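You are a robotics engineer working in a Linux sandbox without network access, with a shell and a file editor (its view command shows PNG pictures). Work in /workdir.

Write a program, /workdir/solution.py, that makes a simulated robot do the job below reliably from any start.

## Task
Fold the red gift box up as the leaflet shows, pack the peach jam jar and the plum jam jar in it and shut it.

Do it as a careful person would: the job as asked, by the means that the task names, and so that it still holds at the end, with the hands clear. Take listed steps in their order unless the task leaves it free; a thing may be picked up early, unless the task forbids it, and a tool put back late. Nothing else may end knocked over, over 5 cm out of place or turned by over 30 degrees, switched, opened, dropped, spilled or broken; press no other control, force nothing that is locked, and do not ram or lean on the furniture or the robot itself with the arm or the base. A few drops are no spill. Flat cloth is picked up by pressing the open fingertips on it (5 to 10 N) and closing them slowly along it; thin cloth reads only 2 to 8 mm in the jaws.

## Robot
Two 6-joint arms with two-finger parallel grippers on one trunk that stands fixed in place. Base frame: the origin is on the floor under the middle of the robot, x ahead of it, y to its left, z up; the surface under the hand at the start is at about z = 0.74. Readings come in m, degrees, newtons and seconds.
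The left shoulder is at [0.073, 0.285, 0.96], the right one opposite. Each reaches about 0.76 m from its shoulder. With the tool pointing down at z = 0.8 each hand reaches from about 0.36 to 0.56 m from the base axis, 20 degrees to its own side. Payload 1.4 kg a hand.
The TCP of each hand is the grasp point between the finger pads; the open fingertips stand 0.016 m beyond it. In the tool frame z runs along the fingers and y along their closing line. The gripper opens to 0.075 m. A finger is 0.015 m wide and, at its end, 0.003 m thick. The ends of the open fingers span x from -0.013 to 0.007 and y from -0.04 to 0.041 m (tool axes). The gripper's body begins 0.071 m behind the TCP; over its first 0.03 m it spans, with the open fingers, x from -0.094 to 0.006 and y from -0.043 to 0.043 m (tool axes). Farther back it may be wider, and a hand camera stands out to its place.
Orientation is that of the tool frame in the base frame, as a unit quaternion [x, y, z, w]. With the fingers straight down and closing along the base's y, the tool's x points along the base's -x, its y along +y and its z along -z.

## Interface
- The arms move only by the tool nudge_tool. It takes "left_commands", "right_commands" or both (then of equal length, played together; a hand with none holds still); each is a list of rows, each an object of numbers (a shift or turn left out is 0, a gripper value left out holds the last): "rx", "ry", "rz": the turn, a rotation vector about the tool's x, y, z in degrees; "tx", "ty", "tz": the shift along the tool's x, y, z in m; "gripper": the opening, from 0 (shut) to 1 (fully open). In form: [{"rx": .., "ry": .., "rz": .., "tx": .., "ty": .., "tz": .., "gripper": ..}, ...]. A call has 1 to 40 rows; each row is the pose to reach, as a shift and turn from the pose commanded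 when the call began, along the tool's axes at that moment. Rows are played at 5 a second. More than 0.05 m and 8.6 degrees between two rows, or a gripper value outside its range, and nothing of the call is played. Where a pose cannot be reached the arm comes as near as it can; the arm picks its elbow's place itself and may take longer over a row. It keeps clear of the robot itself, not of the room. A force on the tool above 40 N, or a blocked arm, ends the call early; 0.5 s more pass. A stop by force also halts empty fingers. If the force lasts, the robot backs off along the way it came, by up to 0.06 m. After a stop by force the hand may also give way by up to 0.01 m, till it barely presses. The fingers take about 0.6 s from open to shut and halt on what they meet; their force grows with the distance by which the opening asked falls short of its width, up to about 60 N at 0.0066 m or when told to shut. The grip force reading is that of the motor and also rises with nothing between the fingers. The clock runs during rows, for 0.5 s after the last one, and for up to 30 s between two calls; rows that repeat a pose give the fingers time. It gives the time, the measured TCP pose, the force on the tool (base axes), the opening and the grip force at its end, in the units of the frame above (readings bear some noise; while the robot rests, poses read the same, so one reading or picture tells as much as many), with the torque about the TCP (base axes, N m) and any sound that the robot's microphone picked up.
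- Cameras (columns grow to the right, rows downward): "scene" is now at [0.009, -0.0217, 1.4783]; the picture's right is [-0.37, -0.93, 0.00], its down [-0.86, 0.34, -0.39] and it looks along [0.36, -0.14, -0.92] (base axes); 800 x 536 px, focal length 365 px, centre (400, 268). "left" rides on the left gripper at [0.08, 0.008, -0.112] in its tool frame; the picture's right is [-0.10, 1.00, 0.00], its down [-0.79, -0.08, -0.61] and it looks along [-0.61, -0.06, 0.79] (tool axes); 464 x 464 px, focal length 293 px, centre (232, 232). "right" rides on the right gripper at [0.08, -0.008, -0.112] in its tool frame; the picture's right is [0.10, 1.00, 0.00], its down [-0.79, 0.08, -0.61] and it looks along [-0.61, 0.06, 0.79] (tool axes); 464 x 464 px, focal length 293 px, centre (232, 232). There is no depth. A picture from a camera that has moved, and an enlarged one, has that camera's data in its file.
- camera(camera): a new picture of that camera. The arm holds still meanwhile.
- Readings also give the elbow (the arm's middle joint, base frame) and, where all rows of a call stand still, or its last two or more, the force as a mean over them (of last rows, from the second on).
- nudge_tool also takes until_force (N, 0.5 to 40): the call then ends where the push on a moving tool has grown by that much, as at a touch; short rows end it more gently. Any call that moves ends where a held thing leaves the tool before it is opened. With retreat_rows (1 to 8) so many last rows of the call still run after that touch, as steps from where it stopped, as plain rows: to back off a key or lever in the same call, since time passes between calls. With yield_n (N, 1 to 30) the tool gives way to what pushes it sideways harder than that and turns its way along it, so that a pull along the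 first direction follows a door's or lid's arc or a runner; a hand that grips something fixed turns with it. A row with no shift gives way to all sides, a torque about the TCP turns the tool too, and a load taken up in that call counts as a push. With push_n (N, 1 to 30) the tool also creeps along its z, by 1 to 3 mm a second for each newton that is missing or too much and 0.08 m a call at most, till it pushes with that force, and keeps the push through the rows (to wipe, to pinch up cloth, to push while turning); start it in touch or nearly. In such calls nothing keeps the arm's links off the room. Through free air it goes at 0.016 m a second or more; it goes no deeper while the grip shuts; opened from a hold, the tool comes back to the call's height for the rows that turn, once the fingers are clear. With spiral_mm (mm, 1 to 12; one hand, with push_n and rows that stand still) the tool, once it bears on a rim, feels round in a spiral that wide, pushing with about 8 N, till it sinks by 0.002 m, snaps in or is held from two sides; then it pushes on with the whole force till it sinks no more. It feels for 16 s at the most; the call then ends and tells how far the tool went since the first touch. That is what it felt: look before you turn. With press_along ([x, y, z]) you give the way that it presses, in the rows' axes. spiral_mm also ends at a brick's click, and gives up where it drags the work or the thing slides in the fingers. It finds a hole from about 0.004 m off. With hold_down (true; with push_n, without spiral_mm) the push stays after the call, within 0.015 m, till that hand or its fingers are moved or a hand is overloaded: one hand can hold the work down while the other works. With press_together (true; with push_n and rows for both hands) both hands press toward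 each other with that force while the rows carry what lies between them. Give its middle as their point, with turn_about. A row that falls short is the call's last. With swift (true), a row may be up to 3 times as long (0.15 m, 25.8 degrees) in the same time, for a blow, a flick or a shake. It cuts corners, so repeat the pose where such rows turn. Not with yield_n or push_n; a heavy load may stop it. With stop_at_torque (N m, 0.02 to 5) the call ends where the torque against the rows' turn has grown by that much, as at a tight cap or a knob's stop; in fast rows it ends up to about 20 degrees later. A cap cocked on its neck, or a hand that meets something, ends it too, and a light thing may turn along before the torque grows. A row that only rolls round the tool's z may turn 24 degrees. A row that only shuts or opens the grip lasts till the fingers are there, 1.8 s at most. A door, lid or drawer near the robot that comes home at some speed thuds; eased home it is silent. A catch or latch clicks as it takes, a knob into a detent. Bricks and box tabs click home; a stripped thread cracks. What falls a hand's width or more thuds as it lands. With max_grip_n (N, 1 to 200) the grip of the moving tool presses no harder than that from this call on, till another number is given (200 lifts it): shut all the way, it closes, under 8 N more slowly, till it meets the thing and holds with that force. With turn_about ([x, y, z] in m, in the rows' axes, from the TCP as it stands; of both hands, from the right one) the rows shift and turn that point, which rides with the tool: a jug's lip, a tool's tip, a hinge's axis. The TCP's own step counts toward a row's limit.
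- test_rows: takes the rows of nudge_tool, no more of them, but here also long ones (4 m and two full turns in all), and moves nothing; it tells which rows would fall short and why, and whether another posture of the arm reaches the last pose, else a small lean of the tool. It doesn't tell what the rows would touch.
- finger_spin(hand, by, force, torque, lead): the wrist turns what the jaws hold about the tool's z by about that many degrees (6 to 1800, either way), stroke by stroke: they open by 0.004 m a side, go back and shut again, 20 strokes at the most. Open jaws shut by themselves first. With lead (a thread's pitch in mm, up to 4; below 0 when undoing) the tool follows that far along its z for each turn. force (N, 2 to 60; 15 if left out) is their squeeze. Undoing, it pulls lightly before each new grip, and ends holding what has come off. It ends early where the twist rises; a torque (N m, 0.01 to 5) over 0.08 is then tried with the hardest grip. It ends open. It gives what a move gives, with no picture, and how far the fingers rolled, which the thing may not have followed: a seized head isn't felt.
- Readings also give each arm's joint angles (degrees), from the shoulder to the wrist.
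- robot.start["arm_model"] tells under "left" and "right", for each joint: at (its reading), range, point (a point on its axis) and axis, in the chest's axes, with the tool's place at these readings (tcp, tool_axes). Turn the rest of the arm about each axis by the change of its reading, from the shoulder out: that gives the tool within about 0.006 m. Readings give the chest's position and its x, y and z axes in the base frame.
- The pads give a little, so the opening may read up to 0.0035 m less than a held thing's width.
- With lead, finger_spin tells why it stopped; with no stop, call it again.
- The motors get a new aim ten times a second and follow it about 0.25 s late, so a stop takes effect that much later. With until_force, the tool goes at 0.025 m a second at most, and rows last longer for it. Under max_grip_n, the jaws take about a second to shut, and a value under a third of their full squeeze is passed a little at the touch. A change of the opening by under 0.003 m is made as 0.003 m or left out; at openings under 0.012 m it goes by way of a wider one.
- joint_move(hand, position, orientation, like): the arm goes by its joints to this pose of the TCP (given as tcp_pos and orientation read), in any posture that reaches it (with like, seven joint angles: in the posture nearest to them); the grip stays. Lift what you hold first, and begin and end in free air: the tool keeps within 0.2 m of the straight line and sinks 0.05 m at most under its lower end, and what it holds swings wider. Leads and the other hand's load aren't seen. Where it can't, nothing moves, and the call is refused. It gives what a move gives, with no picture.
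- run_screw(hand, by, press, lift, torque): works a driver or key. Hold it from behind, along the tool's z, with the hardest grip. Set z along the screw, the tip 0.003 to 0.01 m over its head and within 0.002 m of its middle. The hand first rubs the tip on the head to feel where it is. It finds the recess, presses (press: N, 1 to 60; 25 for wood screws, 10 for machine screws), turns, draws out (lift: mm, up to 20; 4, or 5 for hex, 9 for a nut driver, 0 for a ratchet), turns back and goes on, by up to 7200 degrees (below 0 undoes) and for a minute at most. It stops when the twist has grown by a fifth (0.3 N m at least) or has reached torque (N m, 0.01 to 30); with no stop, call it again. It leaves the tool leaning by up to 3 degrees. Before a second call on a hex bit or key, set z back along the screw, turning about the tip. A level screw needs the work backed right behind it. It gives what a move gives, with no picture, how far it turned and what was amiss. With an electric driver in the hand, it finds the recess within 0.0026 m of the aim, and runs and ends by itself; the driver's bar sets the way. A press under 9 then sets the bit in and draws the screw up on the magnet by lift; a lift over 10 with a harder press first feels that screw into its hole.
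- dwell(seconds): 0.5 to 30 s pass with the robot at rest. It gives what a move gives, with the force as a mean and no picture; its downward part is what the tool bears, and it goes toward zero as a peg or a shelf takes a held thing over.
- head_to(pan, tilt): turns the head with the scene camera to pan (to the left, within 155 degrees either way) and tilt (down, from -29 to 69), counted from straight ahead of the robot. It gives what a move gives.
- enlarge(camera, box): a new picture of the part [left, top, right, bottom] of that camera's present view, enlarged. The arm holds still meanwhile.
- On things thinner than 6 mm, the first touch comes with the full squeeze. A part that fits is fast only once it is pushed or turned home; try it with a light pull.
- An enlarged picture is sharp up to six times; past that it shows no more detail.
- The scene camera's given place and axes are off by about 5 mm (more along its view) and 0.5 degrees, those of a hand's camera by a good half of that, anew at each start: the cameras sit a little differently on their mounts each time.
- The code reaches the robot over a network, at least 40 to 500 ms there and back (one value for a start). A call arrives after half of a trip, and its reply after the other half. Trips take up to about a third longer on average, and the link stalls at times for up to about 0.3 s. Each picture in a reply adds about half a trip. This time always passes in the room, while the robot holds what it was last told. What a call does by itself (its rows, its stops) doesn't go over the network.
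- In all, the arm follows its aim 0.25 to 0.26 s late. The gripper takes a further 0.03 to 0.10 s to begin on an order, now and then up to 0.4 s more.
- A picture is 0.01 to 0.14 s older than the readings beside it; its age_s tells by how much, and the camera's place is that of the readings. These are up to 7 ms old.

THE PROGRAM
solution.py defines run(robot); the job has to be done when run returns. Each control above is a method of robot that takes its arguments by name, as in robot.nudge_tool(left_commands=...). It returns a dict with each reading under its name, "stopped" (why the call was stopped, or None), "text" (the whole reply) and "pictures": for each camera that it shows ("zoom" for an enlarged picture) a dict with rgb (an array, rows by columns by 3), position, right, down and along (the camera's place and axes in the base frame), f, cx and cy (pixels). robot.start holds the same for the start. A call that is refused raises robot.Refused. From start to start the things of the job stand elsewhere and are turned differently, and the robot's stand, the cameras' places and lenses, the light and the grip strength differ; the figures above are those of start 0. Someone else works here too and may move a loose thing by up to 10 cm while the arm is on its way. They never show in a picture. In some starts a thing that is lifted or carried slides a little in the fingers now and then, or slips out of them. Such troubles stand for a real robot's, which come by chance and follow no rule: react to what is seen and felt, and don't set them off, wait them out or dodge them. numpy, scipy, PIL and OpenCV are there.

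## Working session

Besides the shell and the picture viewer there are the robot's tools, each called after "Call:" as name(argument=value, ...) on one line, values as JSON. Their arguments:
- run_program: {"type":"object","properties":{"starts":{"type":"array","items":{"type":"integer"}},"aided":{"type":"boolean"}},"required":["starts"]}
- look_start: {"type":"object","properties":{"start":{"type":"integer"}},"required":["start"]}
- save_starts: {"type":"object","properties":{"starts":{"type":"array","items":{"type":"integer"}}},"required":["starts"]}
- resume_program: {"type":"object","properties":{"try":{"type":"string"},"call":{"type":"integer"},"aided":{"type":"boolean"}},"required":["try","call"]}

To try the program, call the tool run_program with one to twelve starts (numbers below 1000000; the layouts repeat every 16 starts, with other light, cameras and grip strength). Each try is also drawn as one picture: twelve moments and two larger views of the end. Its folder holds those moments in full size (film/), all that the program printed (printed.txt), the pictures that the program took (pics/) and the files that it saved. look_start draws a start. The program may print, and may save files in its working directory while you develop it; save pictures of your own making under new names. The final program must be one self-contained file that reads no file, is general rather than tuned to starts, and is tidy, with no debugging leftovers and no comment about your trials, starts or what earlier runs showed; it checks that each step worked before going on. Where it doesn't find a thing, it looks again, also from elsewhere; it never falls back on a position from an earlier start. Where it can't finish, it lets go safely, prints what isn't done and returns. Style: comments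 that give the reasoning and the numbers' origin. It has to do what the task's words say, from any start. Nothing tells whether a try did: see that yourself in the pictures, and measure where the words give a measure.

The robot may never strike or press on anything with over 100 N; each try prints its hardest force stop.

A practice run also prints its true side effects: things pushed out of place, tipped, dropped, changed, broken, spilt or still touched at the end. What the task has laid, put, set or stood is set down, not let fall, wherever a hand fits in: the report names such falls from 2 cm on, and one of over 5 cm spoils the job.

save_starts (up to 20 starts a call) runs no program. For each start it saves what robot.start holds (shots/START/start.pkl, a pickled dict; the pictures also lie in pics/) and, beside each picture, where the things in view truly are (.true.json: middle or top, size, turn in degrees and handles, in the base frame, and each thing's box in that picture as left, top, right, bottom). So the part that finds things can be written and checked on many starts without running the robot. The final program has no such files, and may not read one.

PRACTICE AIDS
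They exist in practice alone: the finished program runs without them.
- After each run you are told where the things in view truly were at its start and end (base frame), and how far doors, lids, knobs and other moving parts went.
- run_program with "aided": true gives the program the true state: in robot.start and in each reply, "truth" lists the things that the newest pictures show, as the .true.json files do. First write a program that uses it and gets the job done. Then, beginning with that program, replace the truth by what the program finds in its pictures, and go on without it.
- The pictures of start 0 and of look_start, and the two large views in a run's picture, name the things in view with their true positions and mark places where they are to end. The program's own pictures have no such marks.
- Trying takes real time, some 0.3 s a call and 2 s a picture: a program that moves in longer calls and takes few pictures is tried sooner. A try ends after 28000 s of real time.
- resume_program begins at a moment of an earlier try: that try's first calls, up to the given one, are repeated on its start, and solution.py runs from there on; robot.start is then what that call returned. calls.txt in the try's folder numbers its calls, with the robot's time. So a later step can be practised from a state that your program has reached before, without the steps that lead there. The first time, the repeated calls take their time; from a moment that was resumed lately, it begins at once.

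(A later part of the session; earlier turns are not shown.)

```bash
cd /workdir && wc -l dev/*.py && ls runs | tail -15
```

```text
     4 dev/all.py
    24 dev/body.py
    49 dev/cal.py
    40 dev/colfit.py
   628 dev/core.py
    98 dev/dry.py
    24 dev/ev.py
    14 dev/geo.py
    28 dev/kin.py
   109 dev/model.py
    13 dev/mont.py
    28 dev/pnp.py
    15 dev/rect.py
    19 dev/rect2.py
   415 dev/sight.py
   710 dev/steps.py
    11 dev/t1.py
    15 dev/top.py
    95 dev/truth.py
    15 dev/vis.py
  2354 total
059_start7
059_start8
059_start9
060_start112
060_start113
060_start114
060_start115
060_start116
060_start118
060_start119
060_start121
060_start124
060_start125
060_start126
060_start127
```

```bash
cd /workdir && cat dev/core.py
```

```text
import re
from collections import Counter
from functools import cached_property, lru_cache
from math import cos, radians, sin

import numpy as np
import cv2
from scipy.optimize import least_squares
from scipy.spatial.transform import Rotation

# Lengths are in mm, angles in degrees and forces in N throughout.
X, Y, Z = np.eye(3)
TABLE = 740.0
SIDE = {'left': -1, 'right': 1}
OTHER = {'left': 'right', 'right': 'left'}


    """A planned motion cannot be played."""


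class Failed(Exception):
    """A step did not give the result that it should."""


class Moved(Exception):
    """A thing is no longer where the step was planned for."""


# ---------------------------------------------------------------- geometry

def sind(a):
    return sin(radians(a))


def cosd(a):
    return cos(radians(a))


def wrap(a):
    return (a + 180) % 360 - 180


def unit(v):
    return np.asarray(v, float) / np.linalg.norm(v)


def level(v):
    return unit(v * (1, 1, 0))


def cross(a, b):
    return np.array([a[1] * b[2] - a[2] * b[1], a[2] * b[0] - a[0] * b[2], a[0] * b[1] - a[1] * b[0]])


def turn(axis, deg):
    x, y, z = axis.tolist()
    c, s = cosd(deg), sind(deg)
    k = 1 - c
    return np.array([[c + k * x * x, k * x * y - s * z, k * x * z + s * y],
                     [k * x * y + s * z, c + k * y * y, k * y * z - s * x],
                     [k * x * z - s * y, k * y * z + s * x, c + k * z * z]])


def rotvec(R):
    return np.degrees(Rotation.from_matrix(R).as_rotvec())


def spin(w):
    size = np.linalg.norm(w)
    return turn(np.asarray(w) / size, size) if size > 1e-9 else np.eye(3)


def upright(camera):
    """Tool axes with the fingers straight down and the camera on the given side."""
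    return np.c_[camera, cross(-Z, camera), -Z]


def leaning(camera, toward, lean):
    """Tool axes for a hand whose wrist leans toward a level direction."""
    return turn(cross(Z, toward), lean) @ upright(camera)


# ---------------------------------------------------------------- the box
# The blank's outline, measured in enlarged pictures. u runs along the front wall, v from the
# front wall to the lid. Each panel: name, parent, a point and the axis of its crease, outline.

CARD = 3.0


def panel_table():
    def whole(half):
        return half + [(-u, v) for u, v in half[::-1]]

    ear = [(90, 59.5), (138, 59.5), (142, 63.5), (142, 106.5), (117.3, 120.7), (90, 122.3)]
    wing = [(82, 127.2), (91, 128.3), (100, 131.5), (108.5, 136.8), (121, 147), (131.5, 160),
            (140.6, 173.2), (140.6, 207.2), (82, 228)]
    tuck = [(77.2, 234.3), (77.2, 275), (75.9, 282.4), (70.8, 290), (63.9, 294.8), (55.8, 296.5)]
    table = [('floor', None, (0, 56.5), -X, whole([(93.3, -56.5), (93.3, 56.5)])),
             ('front', 'floor', (0, -56.5), -X, whole([(90, -56.5), (90, -124.4)])),
             ('back', 'floor', (0, 56.5), X, whole([(90, 56.5), (90, 124.6)])),
             ('lid', 'back', (0, 124.6), X, whole([(82.3, 124.6), (82.3, 234.3)])),
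             ('tuck', 'lid', (0, 234.3), X, whole(tuck))]
    for side, s in SIDE.items():
        for name, parent, u, outline in (
                ('front ear', 'front', 90, [(u, -v) for u, v in ear]),
                ('back ear', 'back', 90, ear),
                ('outer', 'floor', 93.3, [(93.3, -58.3), (161.3, -58.3), (161.3, 58.3), (93.3, 58.3)]),
                ('top', side + ' outer', 161.3, [(161.3, -54), (168.1, -53.7), (168.1, 53.7), (161.3, 54)]),
                ('inner', side + ' top', 168.1, [(168.1, -53.7), (233.6, -50.6), (233.6, 50.6), (168.1, 53.7)]),
                ('wing', 'lid', 82, wing)):
            table.append((side + ' ' + name, parent, (u * s, 0), -s * Y, [(s * a, b) for a, b in outline]))
    return table


def sides_of(outline):
    """Outward normals and offsets of a convex outline's sides, padded to twelve."""
    a = np.array(outline, float)
    d = np.roll(a, -1, 0) - a
    n = np.c_[d[:, 1], -d[:, 0]] / np.linalg.norm(d, axis=1)[:, None]
    n *= np.sign(((a - a.mean(0)) * n).sum(1))[:, None]
    return np.resize(np.c_[n, (a * n).sum(1)], (12, 3))


PANELS = panel_table()
PANEL = {p[0]: i for i, p in enumerate(PANELS)}
PARENT = [PANEL.get(p[1]) for p in PANELS]
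HINGE = np.array([(*p[2], CARD / 2) for p in PANELS])
AXIS = np.array([p[3] for p in PANELS])
OUTLINE = [np.array(p[4], float) for p in PANELS]
SIDES = np.array([sides_of(p[4]) for p in PANELS])


def rest_angle(most):
    """Where a crease comes to rest: it is elastic up to 13 degrees and keeps 58 % of the rest."""
    return np.sign(most) * 0.58 * max(abs(most) - 13, 0)


class Box:
    """The floor's place and all crease angles. Never changed; the methods give new ones.

    The floor's own angle is that by which it has tipped up about its back crease.
    """

    def __init__(self, R, t, angles=None):
        self.R, self.t = R, np.array(t, float)
        self.angles = np.zeros(len(PANELS)) if angles is None else angles
        self.U, self.V = R[:, 0], R[:, 1]
        self.yaw = np.degrees(np.arctan2(R[1, 0], R[0, 0]))
        self._frames = None

    def __getitem__(self, name):
        return self.angles[PANEL[name]]

    def frames(self):
        """For each panel the rotation and shift from blank coordinates to the base frame."""
        if self._frames is None:
            R, t = [], []
            for axis, hinge, angle, j in zip(AXIS, HINGE, self.angles, PARENT):
                r, (R0, t0) = turn(axis, angle), (self.R, self.t) if j is None else (R[j], t[j])
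                R.append(R0 @ r)
                t.append(t0 + R0 @ (hinge - r @ hinge))
            self._frames = np.array(R), np.array(t)
        return self._frames

    def at(self, u, v, z=0.0, on='floor'):
        R, t = self.frames()
        return R[PANEL[on]] @ (u, v, z) + t[PANEL[on]]

    def axes(self, name):
        return self.frames()[0][PANEL[name]]

    def folded(self, changes):
        angles = self.angles.copy()
        for name, angle in changes.items():
            angles[PANEL[name]] = angle
        return Box(self.R, self.t, angles)

    def placed(self, x, y, yaw):
        return Box(turn(Z, yaw), (x, y, TABLE), self.angles)

    def turned(self, R, about):
        return Box(R @ self.R, about + R @ (self.t - about), self.angles)

    def apart(self, other):
        """How far the floor's corners lie from those of another box, at the most."""
        return np.linalg.norm(self.t - other.t) + 110 * radians(abs(wrap(self.yaw - other.yaw)))

    def corners(self):
        R, t = self.frames()
        return np.vstack([o @ R[i][:, :2].T + t[i] for i, o in enumerate(OUTLINE)])

    def distance(self, points):
        """Distance of each point from the nearest panel."""
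        R, t = self.frames()
        local = (points - t[:, None]) @ R
        beside = (local[..., :2] @ SIDES[..., :2].transpose(0, 2, 1) - SIDES[:, None, :, 2]).max(2)
        above = np.abs(local[..., 2] - CARD / 2) - CARD / 2
        return np.hypot(np.maximum(beside, 0), np.maximum(above, 0)).min(0)


# ---------------------------------------------------------------- the arms
# Link lengths and joint ranges are those of robot.start["arm_model"]. Poses here are those of
# the fingertips, TIP beyond the TCP.

TIP = 16.0
FLANGE = np.array([[0, 0, 1.0], [0, 1, 0], [-1, 0, 0]])
WRIST_TO_TIP = np.array([44, 0, 166.4 + TIP])
LOWEST = np.array([-148, -88, 2, -88, 2, -118.0])
HIGHEST = np.array([173, 118, 175, 88, 178, 118.0])
MASS = np.array([1.2, 0.9, 0.4, 0.35, 0.7])
STIFFNESS = np.radians([80, 80, 80, 10, 10, 10.0])   # N m per degree of lag behind the command
FLEX = np.array([0.05, 0.05, 0.07, 0.55, 0.9, 0])    # degrees per N m that the readings miss


def chain(hand, q):
    """Fingertip, tool axes, and a point and the axis of each joint."""
    s = SIDE[hand]
    p, R, points, axes = np.array([60, -300 * s, 960.0]), np.eye(3), [], []
    links = ((s * Z, 0, (20, 0, 0)), (Y, 0, (0, 0, 264)), (Y, -90, (245, 0, 60)), (Y, 0, (73.9, 0, 0)),
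             (-s * Z, -90, (0, 0, 0)), (s * X, 0, (0, 0, 0)))
    for angle, (axis, zero, link) in zip(q, links):
        points.append(p)
        axes.append(R @ axis)
        R = R @ turn(axis, angle + zero)
        p = p + R @ link
    R = R @ FLANGE
    return p + R @ WRIST_TO_TIP, R, np.array(points), np.array(axes)


def joints(hand, p, R):
    """Joint angles for a fingertip pose, elbow up."""
    s = SIDE[hand]
    wrist = p - R @ WRIST_TO_TIP - (60, -300 * s, 960)
    heading = np.arctan2(wrist[1], wrist[0])
    M = turn(Z, -np.degrees(heading)) @ R @ FLANGE.T
    yaw, pitch = np.arcsin(np.clip(M[1, 0], -1, 1)), np.arctan2(-M[2, 0], M[0, 0])
    roll = np.arctan2(-M[1, 2], M[1, 1])
    out, up = np.hypot(*wrist[:2]) - 20 - 73.9 * np.cos(pitch), wrist[2] + 73.9 * np.sin(pitch)
    a, b, d = 264, np.hypot(245, 60), np.hypot(out, up)
    if not 40 < d < a + b - 2:
        raise Unfit('out of reach')
    shoulder = np.pi / 2 - np.arctan2(up, out) - np.arccos((a * a + d * d - b * b) / (2 * a * d))
    elbow = np.pi - np.arccos((a * a + b * b - d * d) / (2 * a * b)) + np.arctan2(60, 245)
    return np.degrees([s * heading, shoulder, elbow, pitch - shoulder - elbow + np.pi / 2,
                       np.pi / 2 - s * yaw, s * roll])


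def weight_torque(R, points, axes):
    P = points
    middles = np.array([(P[1] + P[2]) / 2, (P[2] + P[3]) / 2, (P[3] + P[4]) / 2, P[4], P[4] + R[:, 2] * 60])
    first = (0, 0, 1, 2, 3, 4)
    return np.array([cross(MASS[k:] @ (middles[k:] - P[j]), -9.81 * Z) @ axes[j]
                     for j, k in enumerate(first)]) / 1000


# The hand as balls (x, y, z, radius in the fingertip frame), from its pictures: a finger is a
# blade that widens at 42 degrees away from the camera; then come the rail, motor and camera.
FINGER = np.array([(x, r, -d, r) for d, r, xs in (
    (2, 1.6, (4, -5)), (12, 2.2, (3, -5, -13)), (24, 3, (2, -10, -23)), (38, 4.5, (1, -16, -33)),
    (52, 7, (-1, -22, -43)), (64, 9.5, (-4, -28, -52))) for x in xs])
BODY = np.array([(x, y, -84, 14) for x in (-8, -32, -56, -80) for y in (-31, -10, 10, 31)]
                + [(-44, 0, -115, 34), (-44, 0, -145, 38), (10, 0, -130, 12), (32, 0, -132, 12),
                   (54, 0, -132, 12), (88, 0, -133, 24)])
HAND_RADII = np.r_[FINGER[:, 3].repeat(2), BODY[:, 3]]
ARM_RADII = np.array([44, 38, 50, 48, 45, 45, 55, 65, 55, 45, 45, 45, 45.0])
# How many of the balls, from the first on, may touch things: none, fingers, palm too, whole hand.
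NOTHING, BLADES = 0, 2 * len(FINGER)
PALM, HAND = BLADES + 16, BLADES + len(BODY)


@lru_cache(64)
def shape(hand, *angles_and_opening):
    """Middles and radii of the balls that fill an arm."""
    *q, opening = angles_and_opening
    p, R, P, A = chain(hand, q)
    one = FINGER + (0, opening / 2, 0, 0)
    tool = np.vstack([np.stack([one, one * (1, -1, 1, 1)], 1).reshape(-1, 4), BODY])
    f = np.linspace(0, 1, 6)[:, None]
    middles = np.vstack([p + tool[:, :3] @ R.T, P[4], P[4] + cross(P[4] - P[3], A[3]) * 0.96,
                         P[3] + (P[2] - P[3]) * f, P[2] + (P[1] - P[2]) * f[1:]])
    return middles, np.r_[HAND_RADII, ARM_RADII]


def between(one, other):
    """The narrowest gap between two sets of balls."""
    (a, ra), (b, rb) = one, other
    return (np.linalg.norm(a[:, None] - b, axis=2) - ra[:, None] - rb).min()


class Pose:
    """Fingertip place, tool axes, opening, the force to exert, and the box as it should then be.

    The force acts at the fingertips, or away from them by lever.
    """

    def __init__(self, p, R, opening=0.0, force=(0, 0, 0), box=None, lever=0.0):
        self.p, self.R, self.opening = np.array(p, float), R, opening
        self.force, self.box, self.lever = np.array(force, float), box, lever

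    def but(self, shift=0.0, opening=None, force=None, box=None, lever=None):
        return Pose(self.p + shift, self.R, self.opening if opening is None else opening,
                    self.force if force is None else force, box, self.lever if lever is None else lever)

    def back(self, by, opening=None):
        return self.but(-self.R[:, 2] * by, opening, (0, 0, 0))

    def towards(self, other, f):
        return Pose(self.p + (other.p - self.p) * f, self.R @ spin(rotvec(self.R.T @ other.R) * f),
                    self.opening + (other.opening - self.opening) * f,
                    self.force + (other.force - self.force) * f, other.box if f > 0.5 else self.box,
                    other.lever)


def given_frame(picture):
    axes = np.c_[picture['right'], picture['down'], picture['along']]
    return Rotation.from_matrix(axes).as_matrix(), np.array(picture['position']) * 1000


# What an arm's readings may be off by, as mean and spread: the six joints' zeros, the shoulder's
# shift and tilt, and the shift and turn of the hand camera on its mount.
ERROR_MEAN = np.r_[np.zeros(10), -0.8, np.zeros(6)]
ERROR_SPREAD = np.r_[[2.0] * 6, 15, 8, 5, 0.4, 0.6, [2.8] * 3, [0.3] * 3]
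UNLOADED = Pose(np.zeros(3), np.eye(3))


class Arm:
    """Turns wanted true poses into commands, and readings into true poses."""

    def __init__(self, name, start):
        self.name, self.shots, self.holding = name, [], None
        self.aim = UNLOADED.but(opening=start[name + '_grip_width'] * 1000)
        self.adopt(ERROR_MEAN)
        self.read(start)
        self.settle()
        (p, R), (axes, eye) = chain(name, self.q)[:2], given_frame(start['pictures'][name])
        self.mount = R.T @ axes, R.T @ (eye - p)

    def adopt(self, errors):
        shoulder = np.array([60, -300 * SIDE[self.name], 960])
        self.errors, self.tilt = errors, spin((*errors[9:11], 0))
        self.shift = errors[6:9] + shoulder - self.tilt @ shoulder

    def place(self, q):
        p, R = chain(self.name, q)[:2]
        return self.tilt @ p + self.shift, self.tilt @ R

    def angles(self, pose):
        return joints(self.name, self.tilt.T @ (pose.p - self.shift), self.tilt.T @ pose.R)

    def balls(self, q, opening):
        middles, radii = shape(self.name, *q, opening)
        return middles @ self.tilt.T + self.shift, radii

    def deflection(self, q, pose):
        """What the true joint angles have over the read ones, and the joints' load."""
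        p, R, points, axes = chain(self.name, q)
        load = np.cross(axes, p + pose.lever - points) @ pose.force / 1000
        return self.errors[:6] + FLEX * (weight_torque(R, points, axes) - load), load

    def true(self, q, pose=UNLOADED):
        return q + self.deflection(q, pose)[0]

    def read(self, reply):
        R = Rotation.from_quat(reply[self.name + '_orientation']).as_matrix()
        self.q = joints(self.name, np.array(reply[self.name + '_tcp_pos']) * 1000 + R[:, 2] * TIP, R)
        self.force = np.array(reply[self.name + '_wrist_force'])
        self.width = reply[self.name + '_grip_width'] * 1000
        self.p, self.R = self.place(self.true(self.q, self.aim))

    def settle(self, command=None):
        """Takes note of a command that was not given in rows; after a stop it is the measured pose."""
        self.command = self.q if command is None else command
        self.aim = Pose(*self.place(self.true(self.command)), self.aim.opening)

    def reading(self, picture):
        """The joint readings at which a picture of the hand camera was taken."""
        axes, eye = given_frame(picture)
        R = axes @ self.mount[0].T
        return joints(self.name, eye - R @ self.mount[1], R)

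    def camera(self, q):
        p, R = self.place(self.true(q))
        return R @ self.mount[0] @ spin(self.errors[14:]), p + R @ (self.mount[1] + self.errors[11:14])

    def calibrate(self):
        """Finds the errors with which the hand camera would have seen the blank where it truly lay.

        A shot holds the readings, the blank as seen from the camera, the true blank, and weights.
        """

        def misfit(errors):
            self.adopt(errors)
            parts = [(errors - ERROR_MEAN) / ERROR_SPREAD]
            for q, seen, true, weights in self.shots:
                R, eye = self.camera(q)
                off = weights @ np.r_[eye + R @ seen.t - true.t, rotvec(R @ seen.R @ true.R.T)]
                size = off @ off / 15 + 1e-9   # a shot that fits badly counts for less
                parts.append(off * np.sqrt(np.log1p(size) / size))
            return np.concatenate(parts)

        self.adopt(least_squares(misfit, self.errors, x_scale=ERROR_SPREAD, max_nfev=10, ftol=1e-3).x)
        self.settle(self.command)

    def solve(self, pose):
        """True and commanded joint angles, and the lag by which the soft joints exert the force."""
        q = self.angles(pose)
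        extra, load = self.deflection(q, pose)
        return q, q - extra + load / STIFFNESS, load / STIFFNESS

    def rows(self, poses, step, deg):
        out, before, (p0, R0) = [], self.aim, chain(self.name, self.command)[:2]
        for pose in poses:
            end = self.solve(pose)
            p1, R1 = chain(self.name, end[1])[:2]
            count = int(max(np.linalg.norm(p1 - p0) / step, np.linalg.norm(rotvec(R0.T @ R1)) / deg)) + 1
            for i in range(1, count):
                inner = before.towards(pose, i / count)
                out.append((inner, *self.solve(inner)))
            out.append((pose, *end))
            before, p0, R0 = pose, p1, R1
        return out

    def encode(self, rows):
        p0, R0 = chain(self.name, self.command)[:2]
        out = []
        for pose, _, command, _ in rows:
            p, R = chain(self.name, command)[:2]
            shift = R0.T @ (p - R[:, 2] * TIP - p0 + R0[:, 2] * TIP) / 1000
            values = (*shift, *rotvec(R0.T @ R), np.clip(pose.opening / 75, 0, 1))
            out.append(dict(zip(('tx', 'ty', 'tz', 'rx', 'ry', 'rz', 'gripper'), map(float, values))))
        return out

    def swing(self, poses):
        """Way points that join the poses by turning the joints evenly."""
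        out, q0, w0 = [], self.angles(self.aim), self.aim.opening
        for pose in poses:
            q1, w1 = self.angles(pose), pose.opening
            count = int((np.abs(q1 - q0) / (5, 5, 5, 6, 6, 7)).max()) + 1
            out += [Pose(*self.place(q0 + (q1 - q0) * i / count), w0 if 2 * i < count else w1)
                    for i in range(1, count + 1)]
            q0, w0 = q1, w1
        return out


PARK = {name: Pose((270, -470 * s, 955), upright(turn(Z, -20 * s) @ -X)) for name, s in SIDE.items()}
JAR_RADIUS, JAR_HEIGHT = 27.0, 42.0


class Bot:
    """Both arms and what is known of the table. Every step is rehearsed before it is played."""

    def __init__(self, robot):
        self.robot, self.reply = robot, robot.start
        self.arms = {name: Arm(name, robot.start) for name in SIDE}
        self.box, self.jars, self.packed, self.room, self.overview = None, {}, {}, None, None
        self.margin = 0        # added to every clearance while the arms are not yet calibrated
        self.rehearsing = False
        self.clicks = 0
        self.tries, self.failures = Counter(), Counter()

    def first(self, step, options):
        """Plays step(*option) with the first option that passes a quick and a full rehearsal.

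        Options that have failed when they were played come last.
        """
        why, mode = 'no option', self.rehearsing
        for i in sorted(range(len(options)), key=lambda i: self.failures[step.__qualname__, i]):
            saved = [dict(vars(a)) for a in self.arms.values()], self.box, self.jars
            for self.rehearsing in [mode] if mode else ['quick', 'full']:
                try:
                    result, why = step(*options[i]), None
                except Unfit as error:
                    why = str(error)
                if mode and not why:
                    return result
                for arm, state in zip(self.arms.values(), saved[0]):
                    vars(arm).update(state)
                self.box, self.jars = saved[1:]
                if why:
                    break
            self.rehearsing = mode
            trace(self, step, options[i], why)
            if not why:
                try:
                    return step(*options[i])
                except Failed:
                    self.failures[step.__qualname__, i] += 1
                    raise
        raise Unfit(why)

    def check(self, state, moving, box, touch):
        """Raises Unfit if the arms in this state would meet anything."""
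        slack = 0 if self.rehearsing else 1
        true = {n: self.arms[n].balls(q, pose.opening) for n, (pose, q, _, _) in state.items()}
        told = {n: shape(n, *command, pose.opening) for n, (pose, _, command, _) in state.items()}
        for n in moving:
            _, _, command, lag = state[n]
            if min((command - LOWEST).min(), (HIGHEST - command).min()) < 4 - 4 * slack:
                raise Unfit('joint limit')
            # The robot keeps commanded poses off its base plate and the hand off the upper arm.
            c, r = told[n]
            for x, z, share in ((158, 888, 0.85), (132, 915, 1)):
                gap = np.hypot(np.maximum(c[:-9, 0] - x, 0), np.maximum(c[:-9, 2] - z, 0)) - share * r[:-9]
                if gap.min() < -8 * slack:
                    raise Unfit('own body')
            if not self.rehearsing:
                continue
            if between((c[:HAND], r[:HAND]), (c[-5:], r[-5:])) < 15:
                raise Unfit('own shoulder')
            # An arm counts as blocked where a joint lags by 12 degrees or the hand by 20.
            if np.abs(lag).max() > 11.4 or np.hypot(lag[1:4].sum(), lag[4]) > 18.3:
                raise Unfit('load')
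            c, r = true[n][0][touch:], true[n][1][touch:] + self.margin
            if (c[:, 2] - r).min() < TABLE + 2:
                raise Unfit('table')
            if (c[:, 0] + r - 0.2 * (c[:, 2] - TABLE)).max() > self.room:
                raise Unfit('leaflet')
            if (box.distance(c) - r).min() < (0.5 if touch else 3):
                raise Unfit('box')
            for jar in self.jars.values():
                beside = np.hypot(*(c - jar)[:, :2].T) - JAR_RADIUS
                if (np.hypot(np.maximum(beside, 0), np.maximum(c[:, 2] - jar[2] - JAR_HEIGHT, 0)) - r).min() < 5:
                    raise Unfit('jar')
        if min(between(*true.values()), between(*told.values())) < 8 - 16 * slack:
            raise Unfit('other arm')

    def check_way(self, n, rows):
        """Raises Unfit if a free hand would graze the card between its rows.

        On its way it keeps 10 mm clear; only near its first and last pose may it be closer.
        """
        arm = self.arms[n]
        way = np.array([arm.balls(q, pose.opening)[0][:HAND] for pose, q, *_ in [(arm.aim, arm.angles(arm.aim)), *rows]])
        c = np.concatenate([way[1:] + (way[:-1] - way[1:]) * f for f in (0, 1 / 3, 2 / 3)])
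        ends = np.minimum(*(np.linalg.norm(c - way[i], axis=2) for i in (0, -1)))
        gap = self.box.distance(c.reshape(-1, 3)).reshape(ends.shape) - HAND_RADII
        if (gap < np.minimum(ends / 6 - 2, 10)).any():
            raise Unfit('box')

    def move(self, paths, step=20, deg=6, touch=BLADES, **options):
        """Plays a list of poses for each hand named in paths, in step with each other."""
        if self.rehearsing:
            step, deg = (40, 15) if touch else (25, 12)
        rows = {n: self.arms[n].rows(poses, step, deg) for n, poses in paths.items()}
        count = max(len(r) for r in rows.values())
        rows = {n: r + r[-1:] * (count - len(r)) for n, r in rows.items()}
        state = {n: (a.aim, a.angles(a.aim), a.command, 0) for n, a in self.arms.items()}
        box = self.box
        for i in range(count):
            for n in rows:
                state[n] = rows[n][i]
                box = state[n][0].box or box
            self.check(state, rows, box, touch)
        for n in rows if self.rehearsing and not touch else ():
            self.check_way(n, rows[n])
        for i in range(0, count, 40):
            part = {n: r[i:i + 40] for n, r in rows.items()}
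            orders = {} if self.rehearsing else {n + '_commands': self.arms[n].encode(r) for n, r in part.items()}
            for n, r in part.items():
                arm = self.arms[n]
                arm.aim, arm.command = r[-1][0].but(), r[-1][2]
                arm.p, arm.R, arm.width = arm.aim.p, arm.aim.R, max(arm.aim.opening, CARD)
            if not orders:
                continue
            self.note(self.robot.nudge_tool(**orders, **options))
            stopped, text = self.reply['stopped'], self.reply['text']
            if stopped or 'out of reach' in text:
                for n in SIDE if stopped else part:
                    self.arms[n].settle()
                # Card that was merely between the fingers may leave them; the move then goes on.
                lost = re.search(r'row (\d+) \((\w+) hand\): the held thing left', text)
                if not lost or self.arms[lost[2]].holding:
                    raise Failed(stopped or 'the arm fell short')
                rest = {n: [row[0] for row in rows.get(n, [])[i + int(lost[1]):]] or [state[n][0]] for n in SIDE}
                self.move(rest, step, deg, touch, **options)
                break
        self.box = box

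    def note(self, reply):
        self.reply = reply
        self.clicks += ''.join(re.findall('heard:.*', reply['text'])).count('click')
        for arm in self.arms.values():
            arm.read(reply)
        spy(self, reply)

    def go(self, n, poses, **options):
        self.move({n: poses}, **options)

    def travel(self, n, goal):
        """Takes a free hand through the air, over whatever is in the way."""
        arm, out = self.arms[n], -Y * SIDE[n]
        if self.rehearsing == 'quick':
            arm.aim, arm.command = goal, arm.solve(goal)[1]
            return self.go(n, [goal], touch=NOTHING)
        here = arm.aim.but(force=(0, 0, 0))
        routes = [[goal], [goal.but(Z * 35), goal], [here.but(Z * 45), goal], [here.but(Z * 45), goal.but(Z * 45), goal],
                  [here.back(40), goal.back(40), goal], [here.back(40), goal.but(out * 90 + Z * 40), goal],
                  [here.but(out * 90 + Z * 40), goal.but(Z * 35), goal],
                  [here.but(out * 110 + Z * 20), goal.but(out * 110 + Z * 20), goal],
                  [here.but(Z * 60), PARK[n], goal.back(50), goal],
                  [here.back(50), PARK[n], goal.but(out * 90 + Z * 30), goal]]
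        self.first(lambda via: self.go(n, arm.swing(via), step=48, deg=8.3, touch=NOTHING), [(r,) for r in routes])

    def parked(self, *names):
        return all(np.linalg.norm(self.arms[n].aim.p - PARK[n].p) < 40 for n in names or SIDE)

    def park(self, *names):
        for n in names or SIDE:
            if not self.parked(n):
                self.travel(n, PARK[n])

    def home(self):
        """Lets the robot itself take both hands from free air to their places of rest."""
        waiting = sorted(SIDE, key=lambda n: self.arms[n].p[1] * SIDE[n]) * 2
        while waiting:
            n = waiting.pop(0)
            q = self.arms[n].solve(PARK[n])[1]
            p, R = chain(n, q)[:2]
            try:
                self.note(self.robot.joint_move(hand=n, position=((p - R[:, 2] * TIP) / 1000).tolist(),
                                                orientation=Rotation.from_matrix(R).as_quat().tolist(),
                                                like=[float(a) for a in (*q[:2], 0, *q[2:])]))
            except self.robot.Refused:
                continue
            self.arms[n].settle(None if self.reply['stopped'] else q)
            if not self.reply['stopped'] and n in waiting:
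                waiting.remove(n)
```

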